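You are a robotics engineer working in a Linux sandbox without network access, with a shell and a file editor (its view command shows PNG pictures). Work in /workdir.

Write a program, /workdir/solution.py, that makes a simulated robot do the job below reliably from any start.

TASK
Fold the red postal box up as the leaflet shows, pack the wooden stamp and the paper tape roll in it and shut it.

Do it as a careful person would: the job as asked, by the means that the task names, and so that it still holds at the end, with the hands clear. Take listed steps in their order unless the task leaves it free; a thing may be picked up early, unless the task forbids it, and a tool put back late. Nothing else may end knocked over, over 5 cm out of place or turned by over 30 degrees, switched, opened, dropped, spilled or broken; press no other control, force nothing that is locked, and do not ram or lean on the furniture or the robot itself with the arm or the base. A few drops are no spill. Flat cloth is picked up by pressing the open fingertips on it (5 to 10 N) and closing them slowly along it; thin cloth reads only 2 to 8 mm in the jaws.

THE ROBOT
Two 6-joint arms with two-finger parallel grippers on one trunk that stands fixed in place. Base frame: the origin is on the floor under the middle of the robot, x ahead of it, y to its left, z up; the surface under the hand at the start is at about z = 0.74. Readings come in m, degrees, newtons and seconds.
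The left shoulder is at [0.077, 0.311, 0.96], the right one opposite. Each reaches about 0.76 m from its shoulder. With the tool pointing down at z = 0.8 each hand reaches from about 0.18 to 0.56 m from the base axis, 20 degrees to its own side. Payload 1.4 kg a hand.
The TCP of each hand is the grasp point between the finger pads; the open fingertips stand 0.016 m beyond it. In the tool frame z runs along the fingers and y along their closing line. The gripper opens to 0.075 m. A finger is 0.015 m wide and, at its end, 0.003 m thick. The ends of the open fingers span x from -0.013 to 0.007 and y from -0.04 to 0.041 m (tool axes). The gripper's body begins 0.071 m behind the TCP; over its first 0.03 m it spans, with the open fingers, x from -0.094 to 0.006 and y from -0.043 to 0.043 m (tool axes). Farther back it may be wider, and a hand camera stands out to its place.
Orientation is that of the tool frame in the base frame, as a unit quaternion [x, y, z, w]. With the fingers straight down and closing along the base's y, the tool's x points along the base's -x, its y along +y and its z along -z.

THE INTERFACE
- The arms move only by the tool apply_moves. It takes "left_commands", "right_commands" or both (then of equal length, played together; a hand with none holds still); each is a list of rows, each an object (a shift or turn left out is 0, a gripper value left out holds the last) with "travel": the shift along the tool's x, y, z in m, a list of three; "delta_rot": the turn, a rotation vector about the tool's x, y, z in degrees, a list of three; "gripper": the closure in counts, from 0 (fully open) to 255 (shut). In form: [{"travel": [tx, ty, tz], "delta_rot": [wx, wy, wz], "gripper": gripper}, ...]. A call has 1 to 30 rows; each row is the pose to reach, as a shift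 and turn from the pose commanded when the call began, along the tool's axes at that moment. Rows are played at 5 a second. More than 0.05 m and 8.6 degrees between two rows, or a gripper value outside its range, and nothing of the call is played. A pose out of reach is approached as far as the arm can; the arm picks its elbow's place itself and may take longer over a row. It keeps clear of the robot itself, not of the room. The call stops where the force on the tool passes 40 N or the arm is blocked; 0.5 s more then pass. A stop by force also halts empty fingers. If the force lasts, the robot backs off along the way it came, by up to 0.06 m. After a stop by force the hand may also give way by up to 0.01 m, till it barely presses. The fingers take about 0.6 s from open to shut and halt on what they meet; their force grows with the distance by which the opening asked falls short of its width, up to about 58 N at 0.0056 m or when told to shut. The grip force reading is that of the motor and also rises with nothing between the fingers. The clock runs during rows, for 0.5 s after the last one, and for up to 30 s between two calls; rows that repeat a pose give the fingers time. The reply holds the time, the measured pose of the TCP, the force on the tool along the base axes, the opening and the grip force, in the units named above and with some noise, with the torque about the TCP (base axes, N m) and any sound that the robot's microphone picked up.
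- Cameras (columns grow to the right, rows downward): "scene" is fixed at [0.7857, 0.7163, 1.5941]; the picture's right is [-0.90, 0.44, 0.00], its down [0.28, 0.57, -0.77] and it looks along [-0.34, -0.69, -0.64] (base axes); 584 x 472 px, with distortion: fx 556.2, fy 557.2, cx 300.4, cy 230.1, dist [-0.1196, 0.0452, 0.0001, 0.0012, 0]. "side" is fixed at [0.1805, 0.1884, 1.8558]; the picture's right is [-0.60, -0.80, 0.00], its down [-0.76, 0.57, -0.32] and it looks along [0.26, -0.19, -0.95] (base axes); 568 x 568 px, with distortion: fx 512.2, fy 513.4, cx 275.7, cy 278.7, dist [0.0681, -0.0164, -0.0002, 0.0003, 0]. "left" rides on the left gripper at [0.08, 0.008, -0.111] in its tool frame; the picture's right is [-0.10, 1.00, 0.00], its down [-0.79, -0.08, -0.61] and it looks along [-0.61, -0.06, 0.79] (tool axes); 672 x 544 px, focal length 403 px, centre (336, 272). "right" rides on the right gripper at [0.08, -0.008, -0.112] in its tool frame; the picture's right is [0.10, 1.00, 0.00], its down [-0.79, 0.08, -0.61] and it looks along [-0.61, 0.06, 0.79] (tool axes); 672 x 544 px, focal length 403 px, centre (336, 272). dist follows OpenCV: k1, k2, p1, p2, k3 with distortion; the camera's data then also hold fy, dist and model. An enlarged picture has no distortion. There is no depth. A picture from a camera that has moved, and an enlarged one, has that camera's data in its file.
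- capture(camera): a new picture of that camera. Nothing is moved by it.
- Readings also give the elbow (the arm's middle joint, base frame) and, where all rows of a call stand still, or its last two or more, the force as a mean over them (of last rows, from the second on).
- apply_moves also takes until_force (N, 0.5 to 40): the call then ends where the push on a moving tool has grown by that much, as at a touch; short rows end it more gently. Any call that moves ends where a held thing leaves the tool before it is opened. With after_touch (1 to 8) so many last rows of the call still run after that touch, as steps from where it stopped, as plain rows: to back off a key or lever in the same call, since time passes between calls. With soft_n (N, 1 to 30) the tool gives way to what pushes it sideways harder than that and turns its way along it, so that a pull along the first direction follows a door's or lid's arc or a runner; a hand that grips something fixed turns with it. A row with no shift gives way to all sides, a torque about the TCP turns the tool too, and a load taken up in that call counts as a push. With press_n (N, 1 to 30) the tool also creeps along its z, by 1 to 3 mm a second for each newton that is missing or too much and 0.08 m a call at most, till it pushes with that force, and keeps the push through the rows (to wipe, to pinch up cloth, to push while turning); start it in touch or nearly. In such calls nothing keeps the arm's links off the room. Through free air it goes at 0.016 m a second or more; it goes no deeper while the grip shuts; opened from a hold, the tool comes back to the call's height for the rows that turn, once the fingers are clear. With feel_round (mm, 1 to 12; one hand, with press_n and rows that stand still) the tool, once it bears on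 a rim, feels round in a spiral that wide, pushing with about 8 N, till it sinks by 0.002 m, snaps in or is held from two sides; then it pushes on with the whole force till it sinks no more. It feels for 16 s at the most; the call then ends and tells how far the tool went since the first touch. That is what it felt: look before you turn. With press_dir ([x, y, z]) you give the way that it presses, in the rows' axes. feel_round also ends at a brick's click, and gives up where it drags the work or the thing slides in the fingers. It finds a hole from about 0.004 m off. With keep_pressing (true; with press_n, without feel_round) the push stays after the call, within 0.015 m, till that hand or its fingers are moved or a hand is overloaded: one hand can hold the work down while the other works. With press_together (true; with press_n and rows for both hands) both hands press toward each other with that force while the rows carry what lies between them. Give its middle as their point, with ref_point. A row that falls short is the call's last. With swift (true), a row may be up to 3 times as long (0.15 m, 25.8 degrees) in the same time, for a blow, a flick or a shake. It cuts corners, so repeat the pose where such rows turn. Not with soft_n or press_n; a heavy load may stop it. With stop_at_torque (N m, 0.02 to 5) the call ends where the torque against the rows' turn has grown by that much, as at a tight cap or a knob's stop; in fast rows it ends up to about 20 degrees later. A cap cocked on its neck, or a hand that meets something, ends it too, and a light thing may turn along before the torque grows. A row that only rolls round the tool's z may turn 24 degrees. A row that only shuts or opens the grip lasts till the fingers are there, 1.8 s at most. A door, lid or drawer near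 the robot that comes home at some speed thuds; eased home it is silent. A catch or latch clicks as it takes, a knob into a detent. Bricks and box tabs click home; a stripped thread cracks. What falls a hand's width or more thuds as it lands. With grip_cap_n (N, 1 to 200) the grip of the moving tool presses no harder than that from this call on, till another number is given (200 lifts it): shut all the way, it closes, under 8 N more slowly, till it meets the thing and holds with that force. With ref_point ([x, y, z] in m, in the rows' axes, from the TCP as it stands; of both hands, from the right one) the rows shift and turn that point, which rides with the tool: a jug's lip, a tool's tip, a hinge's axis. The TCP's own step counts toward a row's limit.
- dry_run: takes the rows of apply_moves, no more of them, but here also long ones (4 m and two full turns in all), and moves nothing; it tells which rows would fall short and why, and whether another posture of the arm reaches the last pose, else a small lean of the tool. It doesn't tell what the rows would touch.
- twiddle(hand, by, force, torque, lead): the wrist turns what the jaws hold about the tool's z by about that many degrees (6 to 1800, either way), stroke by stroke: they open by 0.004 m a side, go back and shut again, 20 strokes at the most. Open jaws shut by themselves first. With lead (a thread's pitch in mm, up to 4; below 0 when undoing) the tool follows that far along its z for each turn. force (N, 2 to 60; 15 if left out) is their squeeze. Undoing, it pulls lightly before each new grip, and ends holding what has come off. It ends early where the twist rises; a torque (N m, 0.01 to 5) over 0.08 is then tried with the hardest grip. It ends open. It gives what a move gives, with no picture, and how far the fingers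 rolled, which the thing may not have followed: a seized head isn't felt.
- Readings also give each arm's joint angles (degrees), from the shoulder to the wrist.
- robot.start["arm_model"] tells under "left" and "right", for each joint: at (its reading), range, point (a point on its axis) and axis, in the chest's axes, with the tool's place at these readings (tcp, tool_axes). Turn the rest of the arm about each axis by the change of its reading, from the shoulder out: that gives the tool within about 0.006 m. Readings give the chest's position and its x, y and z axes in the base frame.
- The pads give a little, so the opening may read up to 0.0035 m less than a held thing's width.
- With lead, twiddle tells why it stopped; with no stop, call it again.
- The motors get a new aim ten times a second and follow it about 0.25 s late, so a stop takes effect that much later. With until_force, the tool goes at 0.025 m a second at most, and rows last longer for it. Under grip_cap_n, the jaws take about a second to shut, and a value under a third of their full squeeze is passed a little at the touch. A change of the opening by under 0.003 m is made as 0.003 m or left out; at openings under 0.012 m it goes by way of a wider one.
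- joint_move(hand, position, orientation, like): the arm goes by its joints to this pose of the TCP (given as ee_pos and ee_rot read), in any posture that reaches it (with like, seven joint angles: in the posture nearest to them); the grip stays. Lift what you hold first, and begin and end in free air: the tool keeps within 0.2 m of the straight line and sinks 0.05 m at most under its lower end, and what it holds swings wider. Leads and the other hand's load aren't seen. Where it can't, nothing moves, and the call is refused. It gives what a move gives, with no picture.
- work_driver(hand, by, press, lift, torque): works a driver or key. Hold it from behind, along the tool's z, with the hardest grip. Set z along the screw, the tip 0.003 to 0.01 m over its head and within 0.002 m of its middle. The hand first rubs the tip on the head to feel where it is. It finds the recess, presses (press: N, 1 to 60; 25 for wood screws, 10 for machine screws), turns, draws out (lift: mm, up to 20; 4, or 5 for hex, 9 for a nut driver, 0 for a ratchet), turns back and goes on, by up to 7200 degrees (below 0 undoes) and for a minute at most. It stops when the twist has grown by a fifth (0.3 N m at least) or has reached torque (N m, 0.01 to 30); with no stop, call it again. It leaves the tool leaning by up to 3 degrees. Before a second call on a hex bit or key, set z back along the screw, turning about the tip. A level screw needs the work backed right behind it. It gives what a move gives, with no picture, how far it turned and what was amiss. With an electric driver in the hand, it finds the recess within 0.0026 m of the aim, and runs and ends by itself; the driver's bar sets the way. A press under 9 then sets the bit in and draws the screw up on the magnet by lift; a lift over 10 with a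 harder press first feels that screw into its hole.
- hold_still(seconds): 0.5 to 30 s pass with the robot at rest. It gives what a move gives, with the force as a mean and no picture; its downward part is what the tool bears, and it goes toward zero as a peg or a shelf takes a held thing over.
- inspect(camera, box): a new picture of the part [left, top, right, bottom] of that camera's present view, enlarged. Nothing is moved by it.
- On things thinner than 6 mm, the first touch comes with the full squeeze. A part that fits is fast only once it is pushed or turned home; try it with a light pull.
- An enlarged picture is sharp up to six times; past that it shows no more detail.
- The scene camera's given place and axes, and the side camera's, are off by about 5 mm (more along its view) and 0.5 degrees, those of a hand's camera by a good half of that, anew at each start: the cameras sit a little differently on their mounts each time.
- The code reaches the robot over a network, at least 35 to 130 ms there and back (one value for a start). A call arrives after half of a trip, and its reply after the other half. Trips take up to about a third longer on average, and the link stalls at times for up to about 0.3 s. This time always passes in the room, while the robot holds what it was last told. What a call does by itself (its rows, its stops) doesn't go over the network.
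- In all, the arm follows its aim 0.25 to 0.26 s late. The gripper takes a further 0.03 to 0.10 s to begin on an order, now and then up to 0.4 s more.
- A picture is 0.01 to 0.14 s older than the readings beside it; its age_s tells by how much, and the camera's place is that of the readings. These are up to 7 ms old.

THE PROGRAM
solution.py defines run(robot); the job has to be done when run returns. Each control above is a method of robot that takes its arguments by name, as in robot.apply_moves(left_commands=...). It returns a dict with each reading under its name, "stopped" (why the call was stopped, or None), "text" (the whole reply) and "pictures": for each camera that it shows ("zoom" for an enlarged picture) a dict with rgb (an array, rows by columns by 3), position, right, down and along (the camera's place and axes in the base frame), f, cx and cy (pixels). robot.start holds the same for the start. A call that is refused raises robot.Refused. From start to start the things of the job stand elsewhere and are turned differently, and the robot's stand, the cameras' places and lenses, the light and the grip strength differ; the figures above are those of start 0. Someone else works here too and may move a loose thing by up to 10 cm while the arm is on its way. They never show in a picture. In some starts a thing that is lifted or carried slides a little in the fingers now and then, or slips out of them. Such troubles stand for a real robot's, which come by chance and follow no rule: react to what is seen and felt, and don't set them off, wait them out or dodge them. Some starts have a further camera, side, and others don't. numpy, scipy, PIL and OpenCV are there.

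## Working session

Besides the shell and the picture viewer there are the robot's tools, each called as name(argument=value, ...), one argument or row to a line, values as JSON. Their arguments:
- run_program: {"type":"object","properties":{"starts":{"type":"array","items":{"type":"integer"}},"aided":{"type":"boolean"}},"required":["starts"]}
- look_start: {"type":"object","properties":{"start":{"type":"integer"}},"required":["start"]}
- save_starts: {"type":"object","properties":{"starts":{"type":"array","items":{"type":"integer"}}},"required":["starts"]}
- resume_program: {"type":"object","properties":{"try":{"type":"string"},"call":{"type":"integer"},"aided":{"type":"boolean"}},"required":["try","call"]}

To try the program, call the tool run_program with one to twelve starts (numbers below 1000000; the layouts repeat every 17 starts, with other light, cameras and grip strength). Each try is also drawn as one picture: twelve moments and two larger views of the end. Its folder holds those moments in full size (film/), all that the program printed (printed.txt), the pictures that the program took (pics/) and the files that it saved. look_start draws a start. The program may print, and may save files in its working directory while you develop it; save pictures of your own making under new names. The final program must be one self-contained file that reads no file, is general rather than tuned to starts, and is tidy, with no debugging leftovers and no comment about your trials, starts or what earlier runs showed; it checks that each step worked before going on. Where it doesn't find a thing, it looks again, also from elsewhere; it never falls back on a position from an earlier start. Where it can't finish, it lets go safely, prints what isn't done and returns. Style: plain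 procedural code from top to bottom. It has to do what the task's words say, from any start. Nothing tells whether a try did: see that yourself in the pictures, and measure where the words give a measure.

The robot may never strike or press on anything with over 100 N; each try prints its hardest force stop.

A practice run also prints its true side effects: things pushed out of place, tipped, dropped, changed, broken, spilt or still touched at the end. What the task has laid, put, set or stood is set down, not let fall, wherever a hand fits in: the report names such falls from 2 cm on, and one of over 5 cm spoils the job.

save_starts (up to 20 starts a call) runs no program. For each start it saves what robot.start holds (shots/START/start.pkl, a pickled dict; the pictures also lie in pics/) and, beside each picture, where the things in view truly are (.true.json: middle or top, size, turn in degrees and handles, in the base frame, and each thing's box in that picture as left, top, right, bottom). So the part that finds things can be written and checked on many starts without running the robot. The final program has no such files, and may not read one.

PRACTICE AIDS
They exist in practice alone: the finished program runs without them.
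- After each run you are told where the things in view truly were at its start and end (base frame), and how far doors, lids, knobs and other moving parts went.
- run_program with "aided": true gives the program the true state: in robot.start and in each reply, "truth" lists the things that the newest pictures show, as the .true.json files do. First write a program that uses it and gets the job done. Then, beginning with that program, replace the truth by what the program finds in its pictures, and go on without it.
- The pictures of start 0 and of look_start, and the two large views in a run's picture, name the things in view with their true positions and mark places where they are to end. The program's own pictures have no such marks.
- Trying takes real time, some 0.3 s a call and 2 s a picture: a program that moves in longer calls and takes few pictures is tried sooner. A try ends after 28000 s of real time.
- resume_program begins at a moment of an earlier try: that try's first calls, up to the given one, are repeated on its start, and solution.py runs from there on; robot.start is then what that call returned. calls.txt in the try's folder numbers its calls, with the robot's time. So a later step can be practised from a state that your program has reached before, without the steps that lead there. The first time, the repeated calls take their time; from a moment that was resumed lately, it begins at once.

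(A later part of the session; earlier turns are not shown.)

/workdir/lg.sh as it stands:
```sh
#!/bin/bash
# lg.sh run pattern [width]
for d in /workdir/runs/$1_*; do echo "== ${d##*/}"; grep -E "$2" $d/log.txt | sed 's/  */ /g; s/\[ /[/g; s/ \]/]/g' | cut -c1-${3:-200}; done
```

run_program(
  starts=[17,14,16,4,12,5],
  aided=true,
)

```text
start 17: the program ran to its end; ended at 145 s after 85 calls; force stops 1, the hardest at 40 N; side effects: none; picture: runs/050_start17/film.png
truly, at the start (base frame, m): red postal box middle [0.389, -0.012, 0.741], turned -97.0 degrees; wooden stamp middle [0.374, 0.184, 0.749], turned -5.0 degrees; red postal box inside top [0.391, -0.012, 0.743], turned -97.0 degrees; paper tape roll middle [0.388, -0.258, 0.749], turned 84.0 degrees; red postal box right side middle [0.375, -0.117, 0.741], turned to -0.0 degrees (shut 90.0, open 0.0); red postal box right front ear middle [0.281, -0.104, 0.741], turned to -0.0 degrees (shut 90.0, open 0.0); red postal box right back ear middle [0.467, -0.128, 0.741], turned to 0.0 degrees (shut 90.0, open 0.0); red postal box left front ear middle [0.308, 0.105, 0.741], turned to -0.0 degrees (shut 90.0, open 0.0); red postal box left side middle [0.402, 0.093, 0.741], turned to -0.0 degrees (shut 90.0, open 0.0); red postal box front wall middle [0.296, 0.0, 0.741], turned to -0.0 degrees (shut 90.0, open 0.0); red postal box wall top middle [0.269, 0.003, 0.741], turned to -0.0 degrees (shut 90.0, open 0.0); red postal box inner wall middle [0.242, 0.007, 0.741], turned to 0.0 degrees (shut 90.0, open 0.0); red postal box back wall middle [0.481, -0.024, 0.741], turned to -0.0 degrees (shut 90.0, open 0.0); red postal box right lid wing middle [0.559, -0.13, 0.741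], turned to 0.0 degrees (shut 90.0, open 0.0); red postal box left back ear middle [0.494, 0.081, 0.741], turned to 0.0 degrees (shut 90.0, open 0.0); red postal box lid middle [0.569, -0.035, 0.741], turned to 0.0 degrees (shut 90.0, open 0.0)
truly, at the end (base frame, m): red postal box middle [0.382, -0.005, 0.741], turned -97.0 degrees; wooden stamp middle [0.375, 0.225, 0.749], turned -15.0 degrees; red postal box inside top [0.384, -0.006, 0.743], turned -97.0 degrees; paper tape roll middle [0.388, -0.258, 0.749], turned 84.0 degrees; red postal box right side middle [0.368, -0.11, 0.746], turned to 10.8 degrees (shut 90.0, open 0.0); red postal box left side middle [0.396, 0.099, 0.742], turned to 0.1 degrees (shut 90.0, open 0.0); red postal box front wall middle [0.289, 0.007, 0.742], turned to 0.0 degrees (shut 90.0, open 0.0); red postal box right front ear middle [0.274, -0.097, 0.746], turned to 0.0 degrees (shut 90.0, open 0.0); red postal box right back ear middle [0.46, -0.121, 0.746], turned to 0.1 degrees (shut 90.0, open 0.0); red postal box back wall middle [0.474, -0.017, 0.742], turned to 0.0 degrees (shut 90.0, open 0.0); red postal box wall top middle [0.262, 0.01, 0.742], turned to -0.0 degrees (shut 90.0, open 0.0); red postal box left front ear middle [0.301, 0.112, 0.742], turned to 0.0 degrees (shut 90.0, open 0.0); red postal box left back ear middle [0.488, 0.087, 0.742], turned to 0.1 degrees (shut 90.0, open 0.0); red postal box inner wall middle [0.236, 0.014, 0.742], turned to -0.0 degrees (shut 90.0, open 0.0); red postal box right lid wing middle [0.552, -0.123, 0.742], turned to 0.0 degrees (shut 90.0, open 0.0); red postal box lid middle [0.562, -0.029, 0.742], turned to -0.0 degrees (shut 90.0, open 0.0)
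truly, parts that move: red postal box right side turns from 90 (shut) to 0 (open) degrees: -0 at the start, -0 to 10.8 on the way, 10.8 at the end; red postal box right front ear turns from 90 (shut) to 0 (open) degrees: -0 at the start, -0 to -0 on the way, 0 at the end; red postal box right back ear turns from 90 (shut) to 0 (open) degrees: 0 at the start, 0 to 0.1 on the way, 0.1 at the end; red postal box left front ear turns from 90 (shut) to 0 (open) degrees: -0 at the start, -0 to -0 on the way, 0 at the end; red postal box left side turns from 90 (shut) to 0 (open) degrees: -0 at the start, -0 to 0.1 on the way, 0.1 at the end; red postal box front wall turns from 90 (shut) to 0 (open) degrees: -0 at the start, -0 to -0 on the way, 0 at the end; red postal box wall top turns from 90 (shut) to 0 (open) degrees: -0 at the start, -0 to -0 on the way, -0 at the end; red postal box inner wall turns from 90 (shut) to 0 (open) degrees: 0 at the start, 0 to 0 on the way, -0 at the end

start 14: the program ran to its end; ended at 13 s after 12 calls; force stops 0; side effects: none; picture: runs/050_start14/film.png
truly, at the start (base frame, m): red postal box middle [0.296, 0.003, 0.741], turned -89.0 degrees; wooden stamp middle [0.328, 0.205, 0.749], turned 24.0 degrees; red postal box inside top [0.298, 0.003, 0.743], turned -89.0 degrees; paper tape roll middle [0.352, -0.279, 0.749], turned 60.0 degrees; red postal box right side middle [0.297, -0.103, 0.741], turned to -0.0 degrees (shut 90.0, open 0.0); red postal box left side middle [0.294, 0.109, 0.741], turned to -0.0 degrees (shut 90.0, open 0.0); red postal box right back ear middle [0.39, -0.101, 0.741], turned to 0.0 degrees (shut 90.0, open 0.0); red postal box left back ear middle [0.387, 0.11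, 0.741], turned to 0.0 degrees (shut 90.0, open 0.0); red postal box right front ear middle [0.203, -0.104, 0.741], turned to -0.0 degrees (shut 90.0, open 0.0); red postal box left front ear middle [0.199, 0.107, 0.741], turned to -0.0 degrees (shut 90.0, open 0.0); red postal box back wall middle [0.389, 0.004, 0.741], turned to -0.0 degrees (shut 90.0, open 0.0); red postal box front wall middle [0.203, 0.001, 0.741], turned to -0.0 degrees (shut 90.0, open 0.0); red postal box right lid wing middle [0.482, -0.089, 0.741], turned to 0.0 degrees (shut 90.0, open 0.0); red postal box left lid wing middle [0.479, 0.101, 0.741], turned to 0.0 degrees (shut 90.0, open 0.0); red postal box wall top middle [0.175, 0.001, 0.741], turned to -0.0 degrees (shut 90.0, open 0.0); red postal box lid middle [0.477, 0.005, 0.741], turned to -0.0 degrees (shut 90.0, open 0.0)
truly, at the end (base frame, m): red postal box middle [0.296, 0.003, 0.741], turned -89.0 degrees; wooden stamp middle [0.328, 0.205, 0.749], turned 24.0 degrees; red postal box inside top [0.298, 0.003, 0.743], turned -89.0 degrees; paper tape roll middle [0.352, -0.279, 0.749], turned 60.0 degrees; red postal box left front ear middle [0.199, 0.107, 0.741], turned to -0.0 degrees (shut 90.0, open 0.0); red postal box left side middle [0.294, 0.109, 0.741], turned to -0.0 degrees (shut 90.0, open 0.0); red postal box front wall middle [0.203, 0.001, 0.741], turned to -0.0 degrees (shut 90.0, open 0.0); red postal box wall top middle [0.175, 0.001, 0.741], turned to -0.0 degrees (shut 90.0, open 0.0); red postal box inner wall middle [0.148, 0.001, 0.741], turned to -0.0 degrees (shut 90.0, open 0.0); red postal box left back ear middle [0.387, 0.11, 0.741], turned to 0.0 degrees (shut 90.0, open 0.0); red postal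 box back wall middle [0.389, 0.004, 0.741], turned to -0.0 degrees (shut 90.0, open 0.0); red postal box right front ear middle [0.203, -0.104, 0.741], turned to -0.0 degrees (shut 90.0, open 0.0); red postal box right side middle [0.297, -0.103, 0.741], turned to -0.0 degrees (shut 90.0, open 0.0); red postal box right back ear middle [0.39, -0.101, 0.741], turned to 0.0 degrees (shut 90.0, open 0.0); red postal box left lid wing middle [0.479, 0.101, 0.741], turned to 0.0 degrees (shut 90.0, open 0.0); red postal box lid middle [0.477, 0.005, 0.741], turned to -0.0 degrees (shut 90.0, open 0.0)
truly, parts that move: red postal box right side turns from 90 (shut) to 0 (open) degrees: -0 at the start, -0 to -0 on the way, -0 at the end; red postal box left side turns from 90 (shut) to 0 (open) degrees: -0 at the start, -0 to -0 on the way, -0 at the end; red postal box right back ear turns from 90 (shut) to 0 (open) degrees: 0 at the start, 0 to 0 on the way, 0 at the end; red postal box left back ear turns from 90 (shut) to 0 (open) degrees: 0 at the start, 0 to 0 on the way, 0 at the end; red postal box right front ear turns from 90 (shut) to 0 (open) degrees: -0 at the start, -0 to -0 on the way, -0 at the end; red postal box left front ear turns from 90 (shut) to 0 (open) degrees: -0 at the start, -0 to -0 on the way, -0 at the end; red postal box back wall turns from 90 (shut) to 0 (open) degrees: -0 at the start, -0 to -0 on the way, -0 at the end; red postal box front wall turns from 90 (shut) to 0 (open) degrees: -0 at the start, -0 to -0 on the way, -0 at the end

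start 16: the program ran to its end; ended at 157 s after 93 calls; force stops 0; side effects: kit box is still touched; picture: runs/050_start16/film.png
truly, at the start (base frame, m): red postal box middle [0.377, -0.122, 0.741], turned -127.0 degrees; wooden stamp middle [0.347, 0.123, 0.749], turned 2.0 degrees; red postal box inside top [0.379, -0.123, 0.743], turned -127.0 degrees; paper tape roll middle [0.34, -0.365, 0.749], turned 88.0 degrees; red postal box inner wall middle [0.259, -0.034, 0.741], turned to 0.0 degrees (shut 90.0, open 0.0); red postal box wall top middle [0.28, -0.051, 0.741], turned to -0.0 degrees (shut 90.0, open 0.0); red postal box front wall middle [0.302, -0.067, 0.741], turned to -0.0 degrees (shut 90.0, open 0.0); red postal box left front ear middle [0.364, 0.019, 0.741], turned to -0.0 degrees (shut 90.0, open 0.0); red postal box right back ear middle [0.389, -0.262, 0.741], turned to 0.0 degrees (shut 90.0, open 0.0); red postal box right side middle [0.314, -0.207, 0.741], turned to -0.0 degrees (shut 90.0, open 0.0); red postal box right front ear middle [0.238, -0.151, 0.741], turned to -0.0 degrees (shut 90.0, open 0.0); red postal box left side middle [0.44, -0.037, 0.741], turned to -0.0 degrees (shut 90.0, open 0.0); red postal box right lid wing middle [0.469, -0.308, 0.741], turned to 0.0 degrees (shut 90.0, open 0.0); red postal box back wall middle [0.452, -0.178, 0.741], turned to -0.0 degrees (shut 90.0, open 0.0); red postal box lid middle [0.523, -0.23, 0.741], turned to 0.0 degrees (shut 90.0, open 0.0); red postal box left back ear middle [0.514, -0.093, 0.741], turned to 0.0 degrees (shut 90.0, open 0.0)
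truly, at the end (base frame, m): red postal box middle [0.354, -0.06, 0.741], turned -129.0 degrees; wooden stamp middle [0.256, 0.126, 0.749], turned 3.0 degrees; red postal box inside top [0.355, -0.061, 0.743], turned -129.0 degrees; paper tape roll middle [0.34, -0.365, 0.749], turned 88.0 degrees; red postal box right side middle [0.288, -0.143, 0.741], turned to 0.0 degrees (shut 90.0, open 0.0); red postal box left side middle [0.42, 0.022, 0.742], turned to 0.3 degrees (shut 90.0, open 0.0); red postal box front wall middle [0.281, -0.002, 0.742], turned to 0.1 degrees (shut 90.0, open 0.0); red postal box back wall middle [0.427, -0.119, 0.741], turned to 0.1 degrees (shut 90.0, open 0.0); red postal box right back ear middle [0.36, -0.201, 0.742], turned to 0.1 degrees (shut 90.0, open 0.0); red postal box wall top middle [0.26, 0.015, 0.742], turned to -0.0 degrees (shut 90.0, open 0.0); red postal box left front ear middle [0.346, 0.081, 0.742], turned to 0.0 degrees (shut 90.0, open 0.0); red postal box left back ear middle [0.492, -0.036, 0.742], turned to 0.0 degrees (shut 90.0, open 0.0); red postal box right front ear middle [0.214, -0.083, 0.742], turned to 0.0 degrees (shut 90.0, open 0.0); red postal box inner wall middle [0.239, 0.032, 0.742], turned to -0.0 degrees (shut 90.0, open 0.0); red postal box lid middle [0.495, -0.174, 0.742], turned to -0.1 degrees (shut 90.0, open 0.0); red postal box right lid wing middle [0.438, -0.25, 0.742], turned to 0.1 degrees (shut 90.0, open 0.0)
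truly, parts that move: red postal box inner wall turns from 90 (shut) to 0 (open) degrees: 0 at the start, 0 to 0 on the way, -0 at the end; red postal box wall top turns from 90 (shut) to 0 (open) degrees: -0 at the start, -0 to -0 on the way, -0 at the end; red postal box front wall turns from 90 (shut) to 0 (open) degrees: -0 at the start, -0 to 0.1 on the way, 0.1 at the end; red postal box left front ear turns from 90 (shut) to 0 (open) degrees: -0 at the start, -0 to -0 on the way, 0 at the end; red postal box right back ear turns from 90 (shut) to 0 (open) degrees: 0 at the start, 0 to 0.1 on the way, 0.1 at the end; red postal box right side turns from 90 (shut) to 0 (open) degrees: -0 at the start, -0 to 0.1 on the way, 0 at the end; red postal box right front ear turns from 90 (shut) to 0 (open) degrees: -0 at the start, -0 to -0 on the way, 0 at the end; red postal box left side turns from 90 (shut) to 0 (open) degrees: -0 at the start, -0 to 0.3 on the way, 0.3 at the end

start 4: the program ran to its end; ended at 141 s after 76 calls; force stops 0; side effects: kit box is still touched; kit box right side is still touched; picture: runs/050_start4/film.png
truly, at the start (base frame, m): red postal box middle [0.45, -0.014, 0.741], turned -72.0 degrees; wooden stamp middle [0.509, 0.265, 0.749], turned 17.0 degrees; red postal box inside top [0.452, -0.014, 0.743], turned -72.0 degrees; paper tape roll middle [0.497, -0.227, 0.749], turned 88.0 degrees; red postal box left side middle [0.416, 0.086, 0.741], turned to -0.0 degrees (shut 90.0, open 0.0); red postal box left front ear middle [0.326, 0.056, 0.741], turned to -0.0 degrees (shut 90.0, open 0.0); red postal box left back ear middle [0.504, 0.115, 0.741], turned to 0.0 degrees (shut 90.0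, open 0.0); red postal box left lid wing middle [0.595, 0.134, 0.741], turned to 0.0 degrees (shut 90.0, open 0.0); red postal box front wall middle [0.361, -0.044, 0.741], turned to -0.0 degrees (shut 90.0, open 0.0); red postal box back wall middle [0.538, 0.015, 0.741], turned to -0.0 degrees (shut 90.0, open 0.0); red postal box wall top middle [0.336, -0.053, 0.741], turned to -0.0 degrees (shut 90.0, open 0.0); red postal box inner wall middle [0.31, -0.061, 0.741], turned to -0.0 degrees (shut 90.0, open 0.0); red postal box lid middle [0.622, 0.043, 0.741], turned to -0.0 degrees (shut 90.0, open 0.0); red postal box right side middle [0.483, -0.115, 0.741], turned to -0.0 degrees (shut 90.0, open 0.0); red postal box right front ear middle [0.393, -0.144, 0.741], turned to -0.0 degrees (shut 90.0, open 0.0); red postal box right back ear middle [0.571, -0.085, 0.741], turned to 0.0 degrees (shut 90.0, open 0.0)
truly, at the end (base frame, m): red postal box middle [0.424, 0.001, 0.741], turned -75.0 degrees; wooden stamp middle [0.509, 0.265, 0.749], turned 17.0 degrees; red postal box inside top [0.426, 0.002, 0.743], turned -75.0 degrees; paper tape roll middle [0.497, -0.227, 0.749], turned 88.0 degrees; red postal box right side middle [0.448, -0.087, 0.764], turned to 65.8 degrees (shut 90.0, open 0.0); red postal box left side middle [0.397, 0.103, 0.742], turned to 0.1 degrees (shut 90.0, open 0.0); red postal box right front ear middle [0.356, -0.112, 0.763], turned to 0.0 degrees (shut 90.0, open 0.0); red postal box front wall middle [0.334, -0.023, 0.742], turned to 0.0 degrees (shut 90.0, open 0.0); red postal box right back ear middle [0.537, -0.063, 0.763], turned to 0.0 degrees (shut 90.0, open 0.0); red postal box back wall middle [0.514, 0.025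, 0.741], turned to 0.1 degrees (shut 90.0, open 0.0); red postal box left front ear middle [0.305, 0.079, 0.742], turned to 0.0 degrees (shut 90.0, open 0.0); red postal box wall top middle [0.308, -0.03, 0.742], turned to -0.0 degrees (shut 90.0, open 0.0); red postal box left back ear middle [0.487, 0.127, 0.742], turned to 0.1 degrees (shut 90.0, open 0.0); red postal box inner wall middle [0.282, -0.037, 0.742], turned to -0.0 degrees (shut 90.0, open 0.0); red postal box right lid wing middle [0.627, -0.043, 0.742], turned to 0.0 degrees (shut 90.0, open 0.0); red postal box lid middle [0.599, 0.048, 0.742], turned to -0.0 degrees (shut 90.0, open 0.0)
truly, parts that move: red postal box left side turns from 90 (shut) to 0 (open) degrees: -0 at the start, -0 to 0.1 on the way, 0.1 at the end; red postal box left front ear turns from 90 (shut) to 0 (open) degrees: -0 at the start, -0 to -0 on the way, 0 at the end; red postal box left back ear turns from 90 (shut) to 0 (open) degrees: 0 at the start, 0 to 0.1 on the way, 0.1 at the end; red postal box left lid wing turns from 90 (shut) to 0 (open) degrees: 0 at the start, 0 to 0 on the way, 0 at the end; red postal box front wall turns from 90 (shut) to 0 (open) degrees: -0 at the start, -0 to -0 on the way, 0 at the end; red postal box back wall turns from 90 (shut) to 0 (open) degrees: -0 at the start, -0 to 0.1 on the way, 0.1 at the end; red postal box wall top turns from 90 (shut) to 0 (open) degrees: -0 at the start, -0 to -0 on the way, -0 at the end; red postal box inner wall turns from 90 (shut) to 0 (open) degrees: -0 at the start, -0 to -0 on the way, -0 at the end

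start 12: the program ran to its end; ended at 334 s after 162 calls; force stops 0; side effects: kit box is still touched; kit box right front ear is still touched; picture: runs/050_start12/film.png
truly, at the start (base frame, m): red postal box middle [0.376, -0.19, 0.741], turned -80.0 degrees; wooden stamp middle [0.394, 0.104, 0.749], turned -7.0 degrees; red postal box inside top [0.378, -0.19, 0.743], turned -80.0 degrees; paper tape roll middle [0.38, -0.372, 0.749], turned 86.0 degrees; red postal box left front ear middle [0.264, -0.104, 0.741], turned to -0.0 degrees (shut 90.0, open 0.0); red postal box left side middle [0.357, -0.086, 0.741], turned to -0.0 degrees (shut 90.0, open 0.0); red postal box left back ear middle [0.448, -0.07, 0.741], turned to 0.0 degrees (shut 90.0, open 0.0); red postal box right front ear middle [0.302, -0.311, 0.741], turned to -0.0 degrees (shut 90.0, open 0.0); red postal box front wall middle [0.284, -0.207, 0.741], turned to -0.0 degrees (shut 90.0, open 0.0); red postal box wall top middle [0.257, -0.212, 0.741], turned to -0.0 degrees (shut 90.0, open 0.0); red postal box inner wall middle [0.231, -0.217, 0.741], turned to 0.0 degrees (shut 90.0, open 0.0); red postal box right side middle [0.395, -0.294, 0.741], turned to -0.0 degrees (shut 90.0, open 0.0); red postal box back wall middle [0.468, -0.173, 0.741], turned to -0.0 degrees (shut 90.0, open 0.0); red postal box left lid wing middle [0.54, -0.064, 0.741], turned to 0.0 degrees (shut 90.0, open 0.0); red postal box right back ear middle [0.486, -0.277, 0.741], turned to 0.0 degrees (shut 90.0, open 0.0); red postal box lid middle [0.554, -0.158, 0.741], turned to 0.0 degrees (shut 90.0, open 0.0)
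truly, at the end (base frame, m): red postal box middle [0.374, -0.025, 0.741], turned -97.0 degrees; wooden stamp middle [0.379, 0.218, 0.749], turned -15.0 degrees; red postal box inside top [0.376, -0.026, 0.743], turned -97.0 degrees; paper tape roll middle [0.371, -0.401, 0.749], turned 80.0 degrees; red postal box right front ear middle [0.313, -0.075, 0.768], turned to 110.9 degrees (shut 90.0, open 0.0); red postal box left side middle [0.384, 0.057, 0.766], turned to 86.2 degrees (shut 90.0, open 0.0); red postal box right side middle [0.364, -0.108, 0.766], turned to 85.4 degrees (shut 90.0, open 0.0); red postal box left back ear middle [0.476, 0.049, 0.765], turned to -5.8 degrees (shut 90.0, open 0.0); red postal box front wall middle [0.284, -0.015, 0.752], turned to 25.3 degrees (shut 90.0, open 0.0); red postal box back wall middle [0.467, -0.036, 0.741], turned to 0.2 degrees (shut 90.0, open 0.0); red postal box wall top middle [0.259, -0.012, 0.764], turned to 0.5 degrees (shut 90.0, open 0.0); red postal box left front ear middle [0.313, 0.036, 0.767], turned to 84.7 degrees (shut 90.0, open 0.0); red postal box inner wall middle [0.235, -0.009, 0.776], turned to 0.6 degrees (shut 90.0, open 0.0); red postal box right back ear middle [0.456, -0.123, 0.765], turned to -9.4 degrees (shut 90.0, open 0.0); red postal box lid middle [0.554, -0.047, 0.742], turned to -0.1 degrees (shut 90.0, open 0.0); red postal box left lid wing middle [0.568, 0.047, 0.742], turned to 0.2 degrees (shut 90.0, open 0.0)
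truly, parts that move: red postal box left front ear turns from 90 (shut) to 0 (open) degrees: -0 at the start, -23.4 to 153.4 on the way, 84.7 at the end; red postal box left side turns from 90 (shut) to 0 (open) degrees: -0 at the start, -0 to 144.5 on the way, 86.2 at the end; red postal box left back ear turns from 90 (shut) to 0 (open) degrees: 0 at the start, -23.3 to 0.3 on the way, -5.8 at the end; red postal box right front ear turns from 90 (shut) to 0 (open) degrees: -0 at the start, -27 to 154.4 on the way, 110.9 at the end; red postal box front wall turns from 90 (shut) to 0 (open) degrees: -0 at the start, -0 to 64.1 on the way, 25.3 at the end; red postal box wall top turns from 90 (shut) to 0 (open) degrees: -0 at the start, -0 to 1.4 on the way, 0.5 at the end; red postal box inner wall turns from 90 (shut) to 0 (open) degrees: 0 at the start, 0 to 1.1 on the way, 0.6 at the end; red postal box right side turns from 90 (shut) to 0 (open) degrees: -0 at the start, -0 to 145.8 on the way, 85.4 at the end

start 5: the program ran to its end; ended at 311 s after 152 calls; force stops 0; side effects: kit box front is still touched; kit box inner is still touched; picture: runs/050_start5/film.png
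truly, at the start (base frame, m): red postal box middle [0.375, -0.004, 0.741], turned -80.0 degrees; wooden stamp middle [0.376, 0.194, 0.749], turned -7.0 degrees; red postal box inside top [0.376, -0.004, 0.743], turned -80.0 degrees; paper tape roll middle [0.403, -0.221, 0.749], turned 83.0 degrees; red postal box right side middle [0.393, -0.108, 0.741], turned to -0.0 degrees (shut 90.0, open 0.0); red postal box right front ear middle [0.299, -0.124, 0.741], turned to -0.0 degrees (shut 90.0, open 0.0); red postal box left side middle [0.357, 0.1, 0.741], turned to -0.0 degrees (shut 90.0, open 0.0); red postal box left back ear middle [0.448, 0.115, 0.741], turned to 0.0 degrees (shut 90.0, open 0.0); red postal box left front ear middle [0.263, 0.084, 0.741], turned to -0.0 degrees (shut 90.0, open 0.0); red postal box right back ear middle [0.484, -0.093, 0.741], turned to 0.0 degrees (shut 90.0, open 0.0); red postal box front wall middle [0.283, -0.02, 0.741], turned to -0.0 degrees (shut 90.0, open 0.0); red postal box wall top middle [0.256, -0.025, 0.741], turned to -0.0 degrees (shut 90.0, open 0.0); red postal box inner wall middle [0.229, -0.029, 0.741], turned to 0.0 degrees (shut 90.0, open 0.0); red postal box left lid wing middle [0.54, 0.12, 0.741], turned to 0.0 degrees (shut 90.0, open 0.0); red postal box back wall middle [0.467, 0.011, 0.741], turned to -0.0 degrees (shut 90.0, open 0.0); red postal box right lid wing middle [0.572, -0.067, 0.741], turned to 0.0 degrees (shut 90.0, open 0.0)
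truly, at the end (base frame, m): red postal box middle [0.418, 0.017, 0.742], turned -82.0 degrees; wooden stamp middle [0.376, 0.194, 0.749], turned -7.0 degrees; red postal box inside top [0.42, 0.017, 0.744], turned -82.0 degrees; paper tape roll middle [0.403, -0.221, 0.749], turned 83.0 degrees; red postal box right front ear middle [0.36, -0.044, 0.766], turned to 89.6 degrees (shut 90.0, open 0.0); red postal box inner wall middle [0.357, 0.008, 0.768], turned to 104.8 degrees (shut 90.0, open 0.0); red postal box front wall middle [0.349, 0.007, 0.766], turned to 89.5 degrees (shut 90.0, open 0.0); red postal box wall top middle [0.352, 0.008, 0.791], turned to 70.8 degrees (shut 90.0, open 0.0); red postal box right side middle [0.429, -0.064, 0.766], turned to 89.7 degrees (shut 90.0, open 0.0); red postal box left front ear middle [0.345, 0.059, 0.766], turned to 89.6 degrees (shut 90.0, open 0.0); red postal box left side middle [0.406, 0.098, 0.766], turned to 89.7 degrees (shut 90.0, open 0.0); red postal box right back ear middle [0.521, -0.051, 0.767], turned to -2.8 degrees (shut 90.0, open 0.0); red postal box back wall middle [0.51, 0.031, 0.743], turned to -0.7 degrees (shut 90.0, open 0.0); red postal box left back ear middle [0.497, 0.114, 0.767], turned to -5.8 degrees (shut 90.0, open 0.0); red postal box lid middle [0.597, 0.044, 0.743], turned to -0.0 degrees (shut 90.0, open 0.0); red postal box left lid wing middle [0.586, 0.138, 0.743], turned to 0.0 degrees (shut 90.0, open 0.0)
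truly, parts that move: red postal box right side turns from 90 (shut) to 0 (open) degrees: -0 at the start, -0 to 142.4 on the way, 89.7 at the end; red postal box right front ear turns from 90 (shut) to 0 (open) degrees: -0 at the start, -17.5 to 147.6 on the way, 89.6 at the end; red postal box left side turns from 90 (shut) to 0 (open) degrees: -0 at the start, -0 to 143.3 on the way, 89.7 at the end; red postal box left back ear turns from 90 (shut) to 0 (open) degrees: 0 at the start, -20 to 0.1 on the way, -5.8 at the end; red postal box left front ear turns from 90 (shut) to 0 (open) degrees: -0 at the start, -20 to 153.4 on the way, 89.6 at the end; red postal box right back ear turns from 90 (shut) to 0 (open) degrees: 0 at the start, -17.4 to 0 on the way, -2.8 at the end; red postal box front wall turns from 90 (shut) to 0 (open) degrees: -0 at the start, -0 to 91.7 on the way, 89.5 at the end; red postal box wall top turns from 90 (shut) to 0 (open) degrees: -0 at the start, -0 to 98.5 on the way, 70.8 at the end
```

```bash
cd /workdir; ./lg.sh 050 "LOOK|FAILED|ABORT|STOPPED|KEY|MISS|gauge|rms|friction|aside|bad" 170
```

```text
== 050_start12
[18] left friction [0.09 1.1 0.82 0.48 0.42 0.31] 7
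[33] right friction [0.15 0.54 0.59 0.52 0.53 0.46] 6
[34] cal rms [0.9 1.09 0.54 0.11 0.12 0.12] max [1.98 1.88 1.04 0.22 0.35 0.21] 15
[34] gauge [-4.6921 1.4697] 0.8579
[35] aside wooden stamp [0.3849 0.1057 0.74] [0.37 0.22 0.74]
[45] aside paper tape roll [0.378 -0.3705 0.74] [0.37 -0.4 0.74]
[74] left friction [-0.07 0.66 0.22 0.56 0.52 0.35] 4
[83] right friction [0.32 0.78 1.01 0.35 0.62 0.34] 4
[84] cal rms [1.06 1.08 0.54 0.15 0.13 0.11] max [2.47 2.06 1.2 0.3 0.41 0.26] 23
[84] gauge [-5.1815 1.9692] 0.5768
[87] LOOK flat t 147.8 227
[102] LOOK right side t 192.6 267
[117] LOOK left side t 237.9 317
[128] LOOK right front ear t 266.4 349
[139] LOOK left front ear t 294.2 377
[150] LOOK tip front t 316.1 407
[151] KEY right hand out of reach, approached as f row 13 (row 13: the arm would meet the robot's body; short by 0.01 m and 0.0 degrees)
[161] ABORT 
[161] FAILED 
== 050_start14
[7] KEY left hand out of reach, approached as fa row 3 (row 3: the arm would meet the robot's body; short by 0.011 m and 6.0 degrees)
[8] KEY left hand out of reach, approached as fa row 1 (row 1: the arm would meet the robot's body; short by 0.01 m and 5.0 degrees)
[9] KEY left hand out of reach, approached as fa row 1 (row 1: the arm would meet the robot's body; short by 0.011 m and 5.0 degrees)
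[10] KEY left hand out of reach, approached as fa row 1 (row 1: the arm would meet the robot's body; short by 0.011 m and 5.0 degrees)
[11] KEY left hand out of reach, approached as fa row 1 (row 1: the arm would meet the robot's body; short by 0.012 m and 5.0 degrees)
[11] FAILED a hand fell short of its aim
== 050_start16
[18] left friction [0.16 0.91 0.41 0.36 0.63 0.3] 8
[35] right friction [0.19 0.71 0.54 0.55 0.32 0.41] 8
[36] cal rms [0.98 1.1 0.63 0.17 0.12 0.14] max [2.01 2.53 1.33 0.28 0.32 0.34] 16
[36] gauge [-5.6581 -9.0812] -1.556
[37] aside wooden stamp [0.348 0.1146 0.74] [0.33 0.22 0.74]
[65] left friction [0.05 0.98 0.63 0.86 0.52 0.62] 4
[69] KEY right hand out of reach, approached as f row 11 (row 11: the arm would meet the robot's body; short by 0.009 m and 5.0 degrees)
[75] right friction [1.03 -0.19 -0.63 -0.53 0.01 0.5] 4
[76] cal rms [1.03 1.07 0.55 0.14 0.15 0.17] max [2.33 2.46 1.21 0.3 0.36 0.4] 24
[76] gauge [-3.8922 -8.6737] -1.671
[79] LOOK flat t 132.1 199
[84] KEY right hand out of reach, approached as f row 2 (row 2: the arm would meet the other arm; short by 0.005 m and 0.0 degrees)
[86] KEY right hand out of reach, approached as f row 3 (row 3: the arm would meet the robot's body; short by 0.006 m and 1.0 degrees)
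[87] KEY right hand out of reach, approached as f row 1 (row 1: the arm would meet the robot's body; short by 0.011 m and 1.0 degrees)
[89] KEY right hand out of reach, approached as f row 1 (row 1: the arm would meet the robot's body; short by 0.006 m and 2.0 degrees)
[90] KEY right hand out of reach, approached as f row 1 (row 1: the arm would meet the robot's body; short by 0.006 m and 2.0 degrees)
[92] ABORT 
[92] FAILED 
== 050_start17
[18] left friction [0.2 0.77 0.6 0.56 0.56 0.38] 8
[35] right friction [0.13 0.7 0.55 0.65 0.6 0.43] 7
[36] cal rms [0.87 1.22 0.67 0.17 0.12 0.16] max [2.19 2.24 1.4 0.26 0.23 0.32] 16
[36] gauge [-6.5975 -3.7423] -0.2989
[37] aside wooden stamp [0.3684 0.1803 0.74] [0.37 0.22 0.74]
[64] left friction [0.29 0.72 0.44 0.44 0.54 0.58] 4
[73] right friction [0.19 0.76 0.7 0.26 0.55 0.32] 4
[74] cal rms [1.02 1.16 0.59 0.16 0.13 0.16] max [2.33 2.23 1.38 0.23 0.26 0.37] 24
[74] gauge [-6.6531 -3.7393] 0.5378
[77] LOOK flat t 129.5 194
[84] STOPPED stopped in row 6 (right hand): the force on the tool passed its limit at 40 N (the reading
[84] FAILED stopped in row 6 (right hand): the force on the tool passed its limit at 40 N (the readings are from
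== 050_start4
[18] left friction [0.26 0.86 0.72 0.71 0.53 0.5] 6
[35] right friction [0.21 0.91 0.5 0.43 0.4 0.51] 8
[36] cal rms [0.87 1.44 0.62 0.18 0.12 0.16] max [2.61 2.44 1.35 0.27 0.23 0.27] 16
[36] gauge [-9.3339 4.6609] 1.44
[54] left friction [0.21 0.93 1.05 0.67 0.41 0.45] 4
[63] right friction [0.32 0.93 0.47 0.77 0.44 0.39] 4
[64] cal rms [1. 1.32 0.55 0.16 0.13 0.17] max [2.45 2.36 1.37 0.27 0.28 0.38] 24
[64] gauge [-10.1316 5.6917] 0.9572
[67] LOOK flat t 117.7 185
[75] ABORT 
[75] FAILED 
== 050_start5
[6] bad fit left 71 0.1932
[8] bad fit left 152 0.7019
[16] bad fit left 165 1.258
[18] left friction [0.11 0.76 0.65 0.53 0.62 0.33] 8
[35] right friction [0.23 0.89 0.68 0.51 0.56 0.47] 8
[36] cal rms [4.32 12.47 9.71 1.26 1.34 1.7] max [15.22 46. 35.34 4.63 4.93 6.29] 13
[36] gauge [-20.5551 3.0752] 0.161
[56] left friction [0.14 0.67 0.44 0.65 0.53 0.36] 4
[65] right friction [0.07 0.71 0.4 0.78 0.27 0.28] 4
[66] cal rms [4.12 10.75 9.01 1.07 1.14 1.38] max [18.74 49.92 42.17 4.95 5.29 6.42] 21
[66] gauge [-21.797 4.0044] 0.9857
[69] LOOK flat t 113.2 187
[84] LOOK right side t 158.4 234
[99] LOOK left side t 203.2 275
[104] KEY right hand out of reach, approached as f row 11 (row 11: the arm would meet the other arm; short by 0.003 m and 1.0 degrees)
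[111] LOOK right front ear t 231 308
[122] LOOK left front ear t 259.2 341
[133] LOOK tip front t 280.8 373
[144] STOPPED stopped in row 3 (right hand): the held thing left the tool; the commanded pose is now the
[150] KEY left hand out of reach, approached as fa row 3 (row 3: the arm would meet the other arm; short by 0.005 m and 0.0 degrees)
[151] KEY left hand out of reach, approached as fa row 1 (row 1: the arm would meet the other arm; short by 0.017 m and 2.0 degrees)
[151] FAILED a hand fell short of its aim
```

```bash
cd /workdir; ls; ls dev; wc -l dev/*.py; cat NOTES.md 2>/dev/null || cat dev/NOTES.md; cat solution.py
```

```text
NOTES.md
cams.py
chk.py
dev
e1.py
e10.py
e11.py
e2.py
e3.py
e4.py
e5.py
e6.py
e7.py
e8.py
e9.py
last.sh
lg.sh
ll.sh
pics
piv.py
rect.py
runs
sheet.py
shots
show.py
solution.py
start0
top.py
__pycache__
aided.py
ctl.py
kin.py
model.py
off.py
rig.py
seq.py
seq_047.bak
   70 dev/aided.py
  312 dev/ctl.py
  110 dev/kin.py
  158 dev/model.py
  167 dev/off.py
  118 dev/rig.py
  528 dev/seq.py
 1463 total
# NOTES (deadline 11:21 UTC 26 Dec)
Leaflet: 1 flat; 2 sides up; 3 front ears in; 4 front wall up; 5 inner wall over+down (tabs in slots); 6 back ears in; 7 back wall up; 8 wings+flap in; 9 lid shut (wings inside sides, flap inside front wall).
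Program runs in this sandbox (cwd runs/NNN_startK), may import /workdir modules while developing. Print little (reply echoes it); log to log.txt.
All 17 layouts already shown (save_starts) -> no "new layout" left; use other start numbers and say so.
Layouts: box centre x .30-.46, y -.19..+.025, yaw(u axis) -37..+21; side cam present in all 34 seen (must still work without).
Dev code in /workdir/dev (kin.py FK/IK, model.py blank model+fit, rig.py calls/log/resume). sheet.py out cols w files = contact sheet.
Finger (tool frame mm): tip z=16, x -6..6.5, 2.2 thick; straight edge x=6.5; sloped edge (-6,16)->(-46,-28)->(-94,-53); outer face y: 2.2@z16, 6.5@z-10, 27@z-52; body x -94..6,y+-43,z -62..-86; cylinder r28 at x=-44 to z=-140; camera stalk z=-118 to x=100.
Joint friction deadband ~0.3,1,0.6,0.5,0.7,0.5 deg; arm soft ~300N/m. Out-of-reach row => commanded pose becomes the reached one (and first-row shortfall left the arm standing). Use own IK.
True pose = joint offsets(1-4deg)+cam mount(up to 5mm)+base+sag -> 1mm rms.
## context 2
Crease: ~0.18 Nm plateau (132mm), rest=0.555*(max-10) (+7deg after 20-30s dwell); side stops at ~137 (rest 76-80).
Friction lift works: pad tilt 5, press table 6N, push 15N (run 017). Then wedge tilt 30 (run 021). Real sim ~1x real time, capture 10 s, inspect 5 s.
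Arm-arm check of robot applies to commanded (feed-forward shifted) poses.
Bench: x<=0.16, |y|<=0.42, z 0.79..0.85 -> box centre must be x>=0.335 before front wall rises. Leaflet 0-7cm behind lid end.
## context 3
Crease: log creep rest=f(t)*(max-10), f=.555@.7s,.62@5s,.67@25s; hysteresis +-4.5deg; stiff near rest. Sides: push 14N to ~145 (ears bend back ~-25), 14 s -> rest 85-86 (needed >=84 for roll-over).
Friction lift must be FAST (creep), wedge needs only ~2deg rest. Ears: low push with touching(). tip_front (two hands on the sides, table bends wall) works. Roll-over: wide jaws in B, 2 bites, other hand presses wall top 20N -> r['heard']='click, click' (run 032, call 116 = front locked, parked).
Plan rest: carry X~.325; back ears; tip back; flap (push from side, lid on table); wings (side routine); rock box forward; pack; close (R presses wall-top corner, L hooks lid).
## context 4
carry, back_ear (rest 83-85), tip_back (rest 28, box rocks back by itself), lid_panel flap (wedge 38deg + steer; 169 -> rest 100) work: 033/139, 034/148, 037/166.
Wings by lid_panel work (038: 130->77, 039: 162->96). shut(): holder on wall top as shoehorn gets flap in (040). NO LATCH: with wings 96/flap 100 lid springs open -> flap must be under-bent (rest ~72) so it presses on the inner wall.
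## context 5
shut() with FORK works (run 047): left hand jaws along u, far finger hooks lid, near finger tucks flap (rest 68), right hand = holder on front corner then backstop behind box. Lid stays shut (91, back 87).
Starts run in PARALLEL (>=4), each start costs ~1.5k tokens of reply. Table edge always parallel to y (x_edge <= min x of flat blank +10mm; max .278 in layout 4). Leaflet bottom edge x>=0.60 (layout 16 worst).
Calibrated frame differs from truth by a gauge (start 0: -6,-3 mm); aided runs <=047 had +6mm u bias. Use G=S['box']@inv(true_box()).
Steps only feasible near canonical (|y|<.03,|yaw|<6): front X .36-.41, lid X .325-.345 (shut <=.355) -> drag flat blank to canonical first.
import sys; sys.path.insert(0,'/workdir/dev')
from aided import *
def run(robot):
    chain(robot)
```

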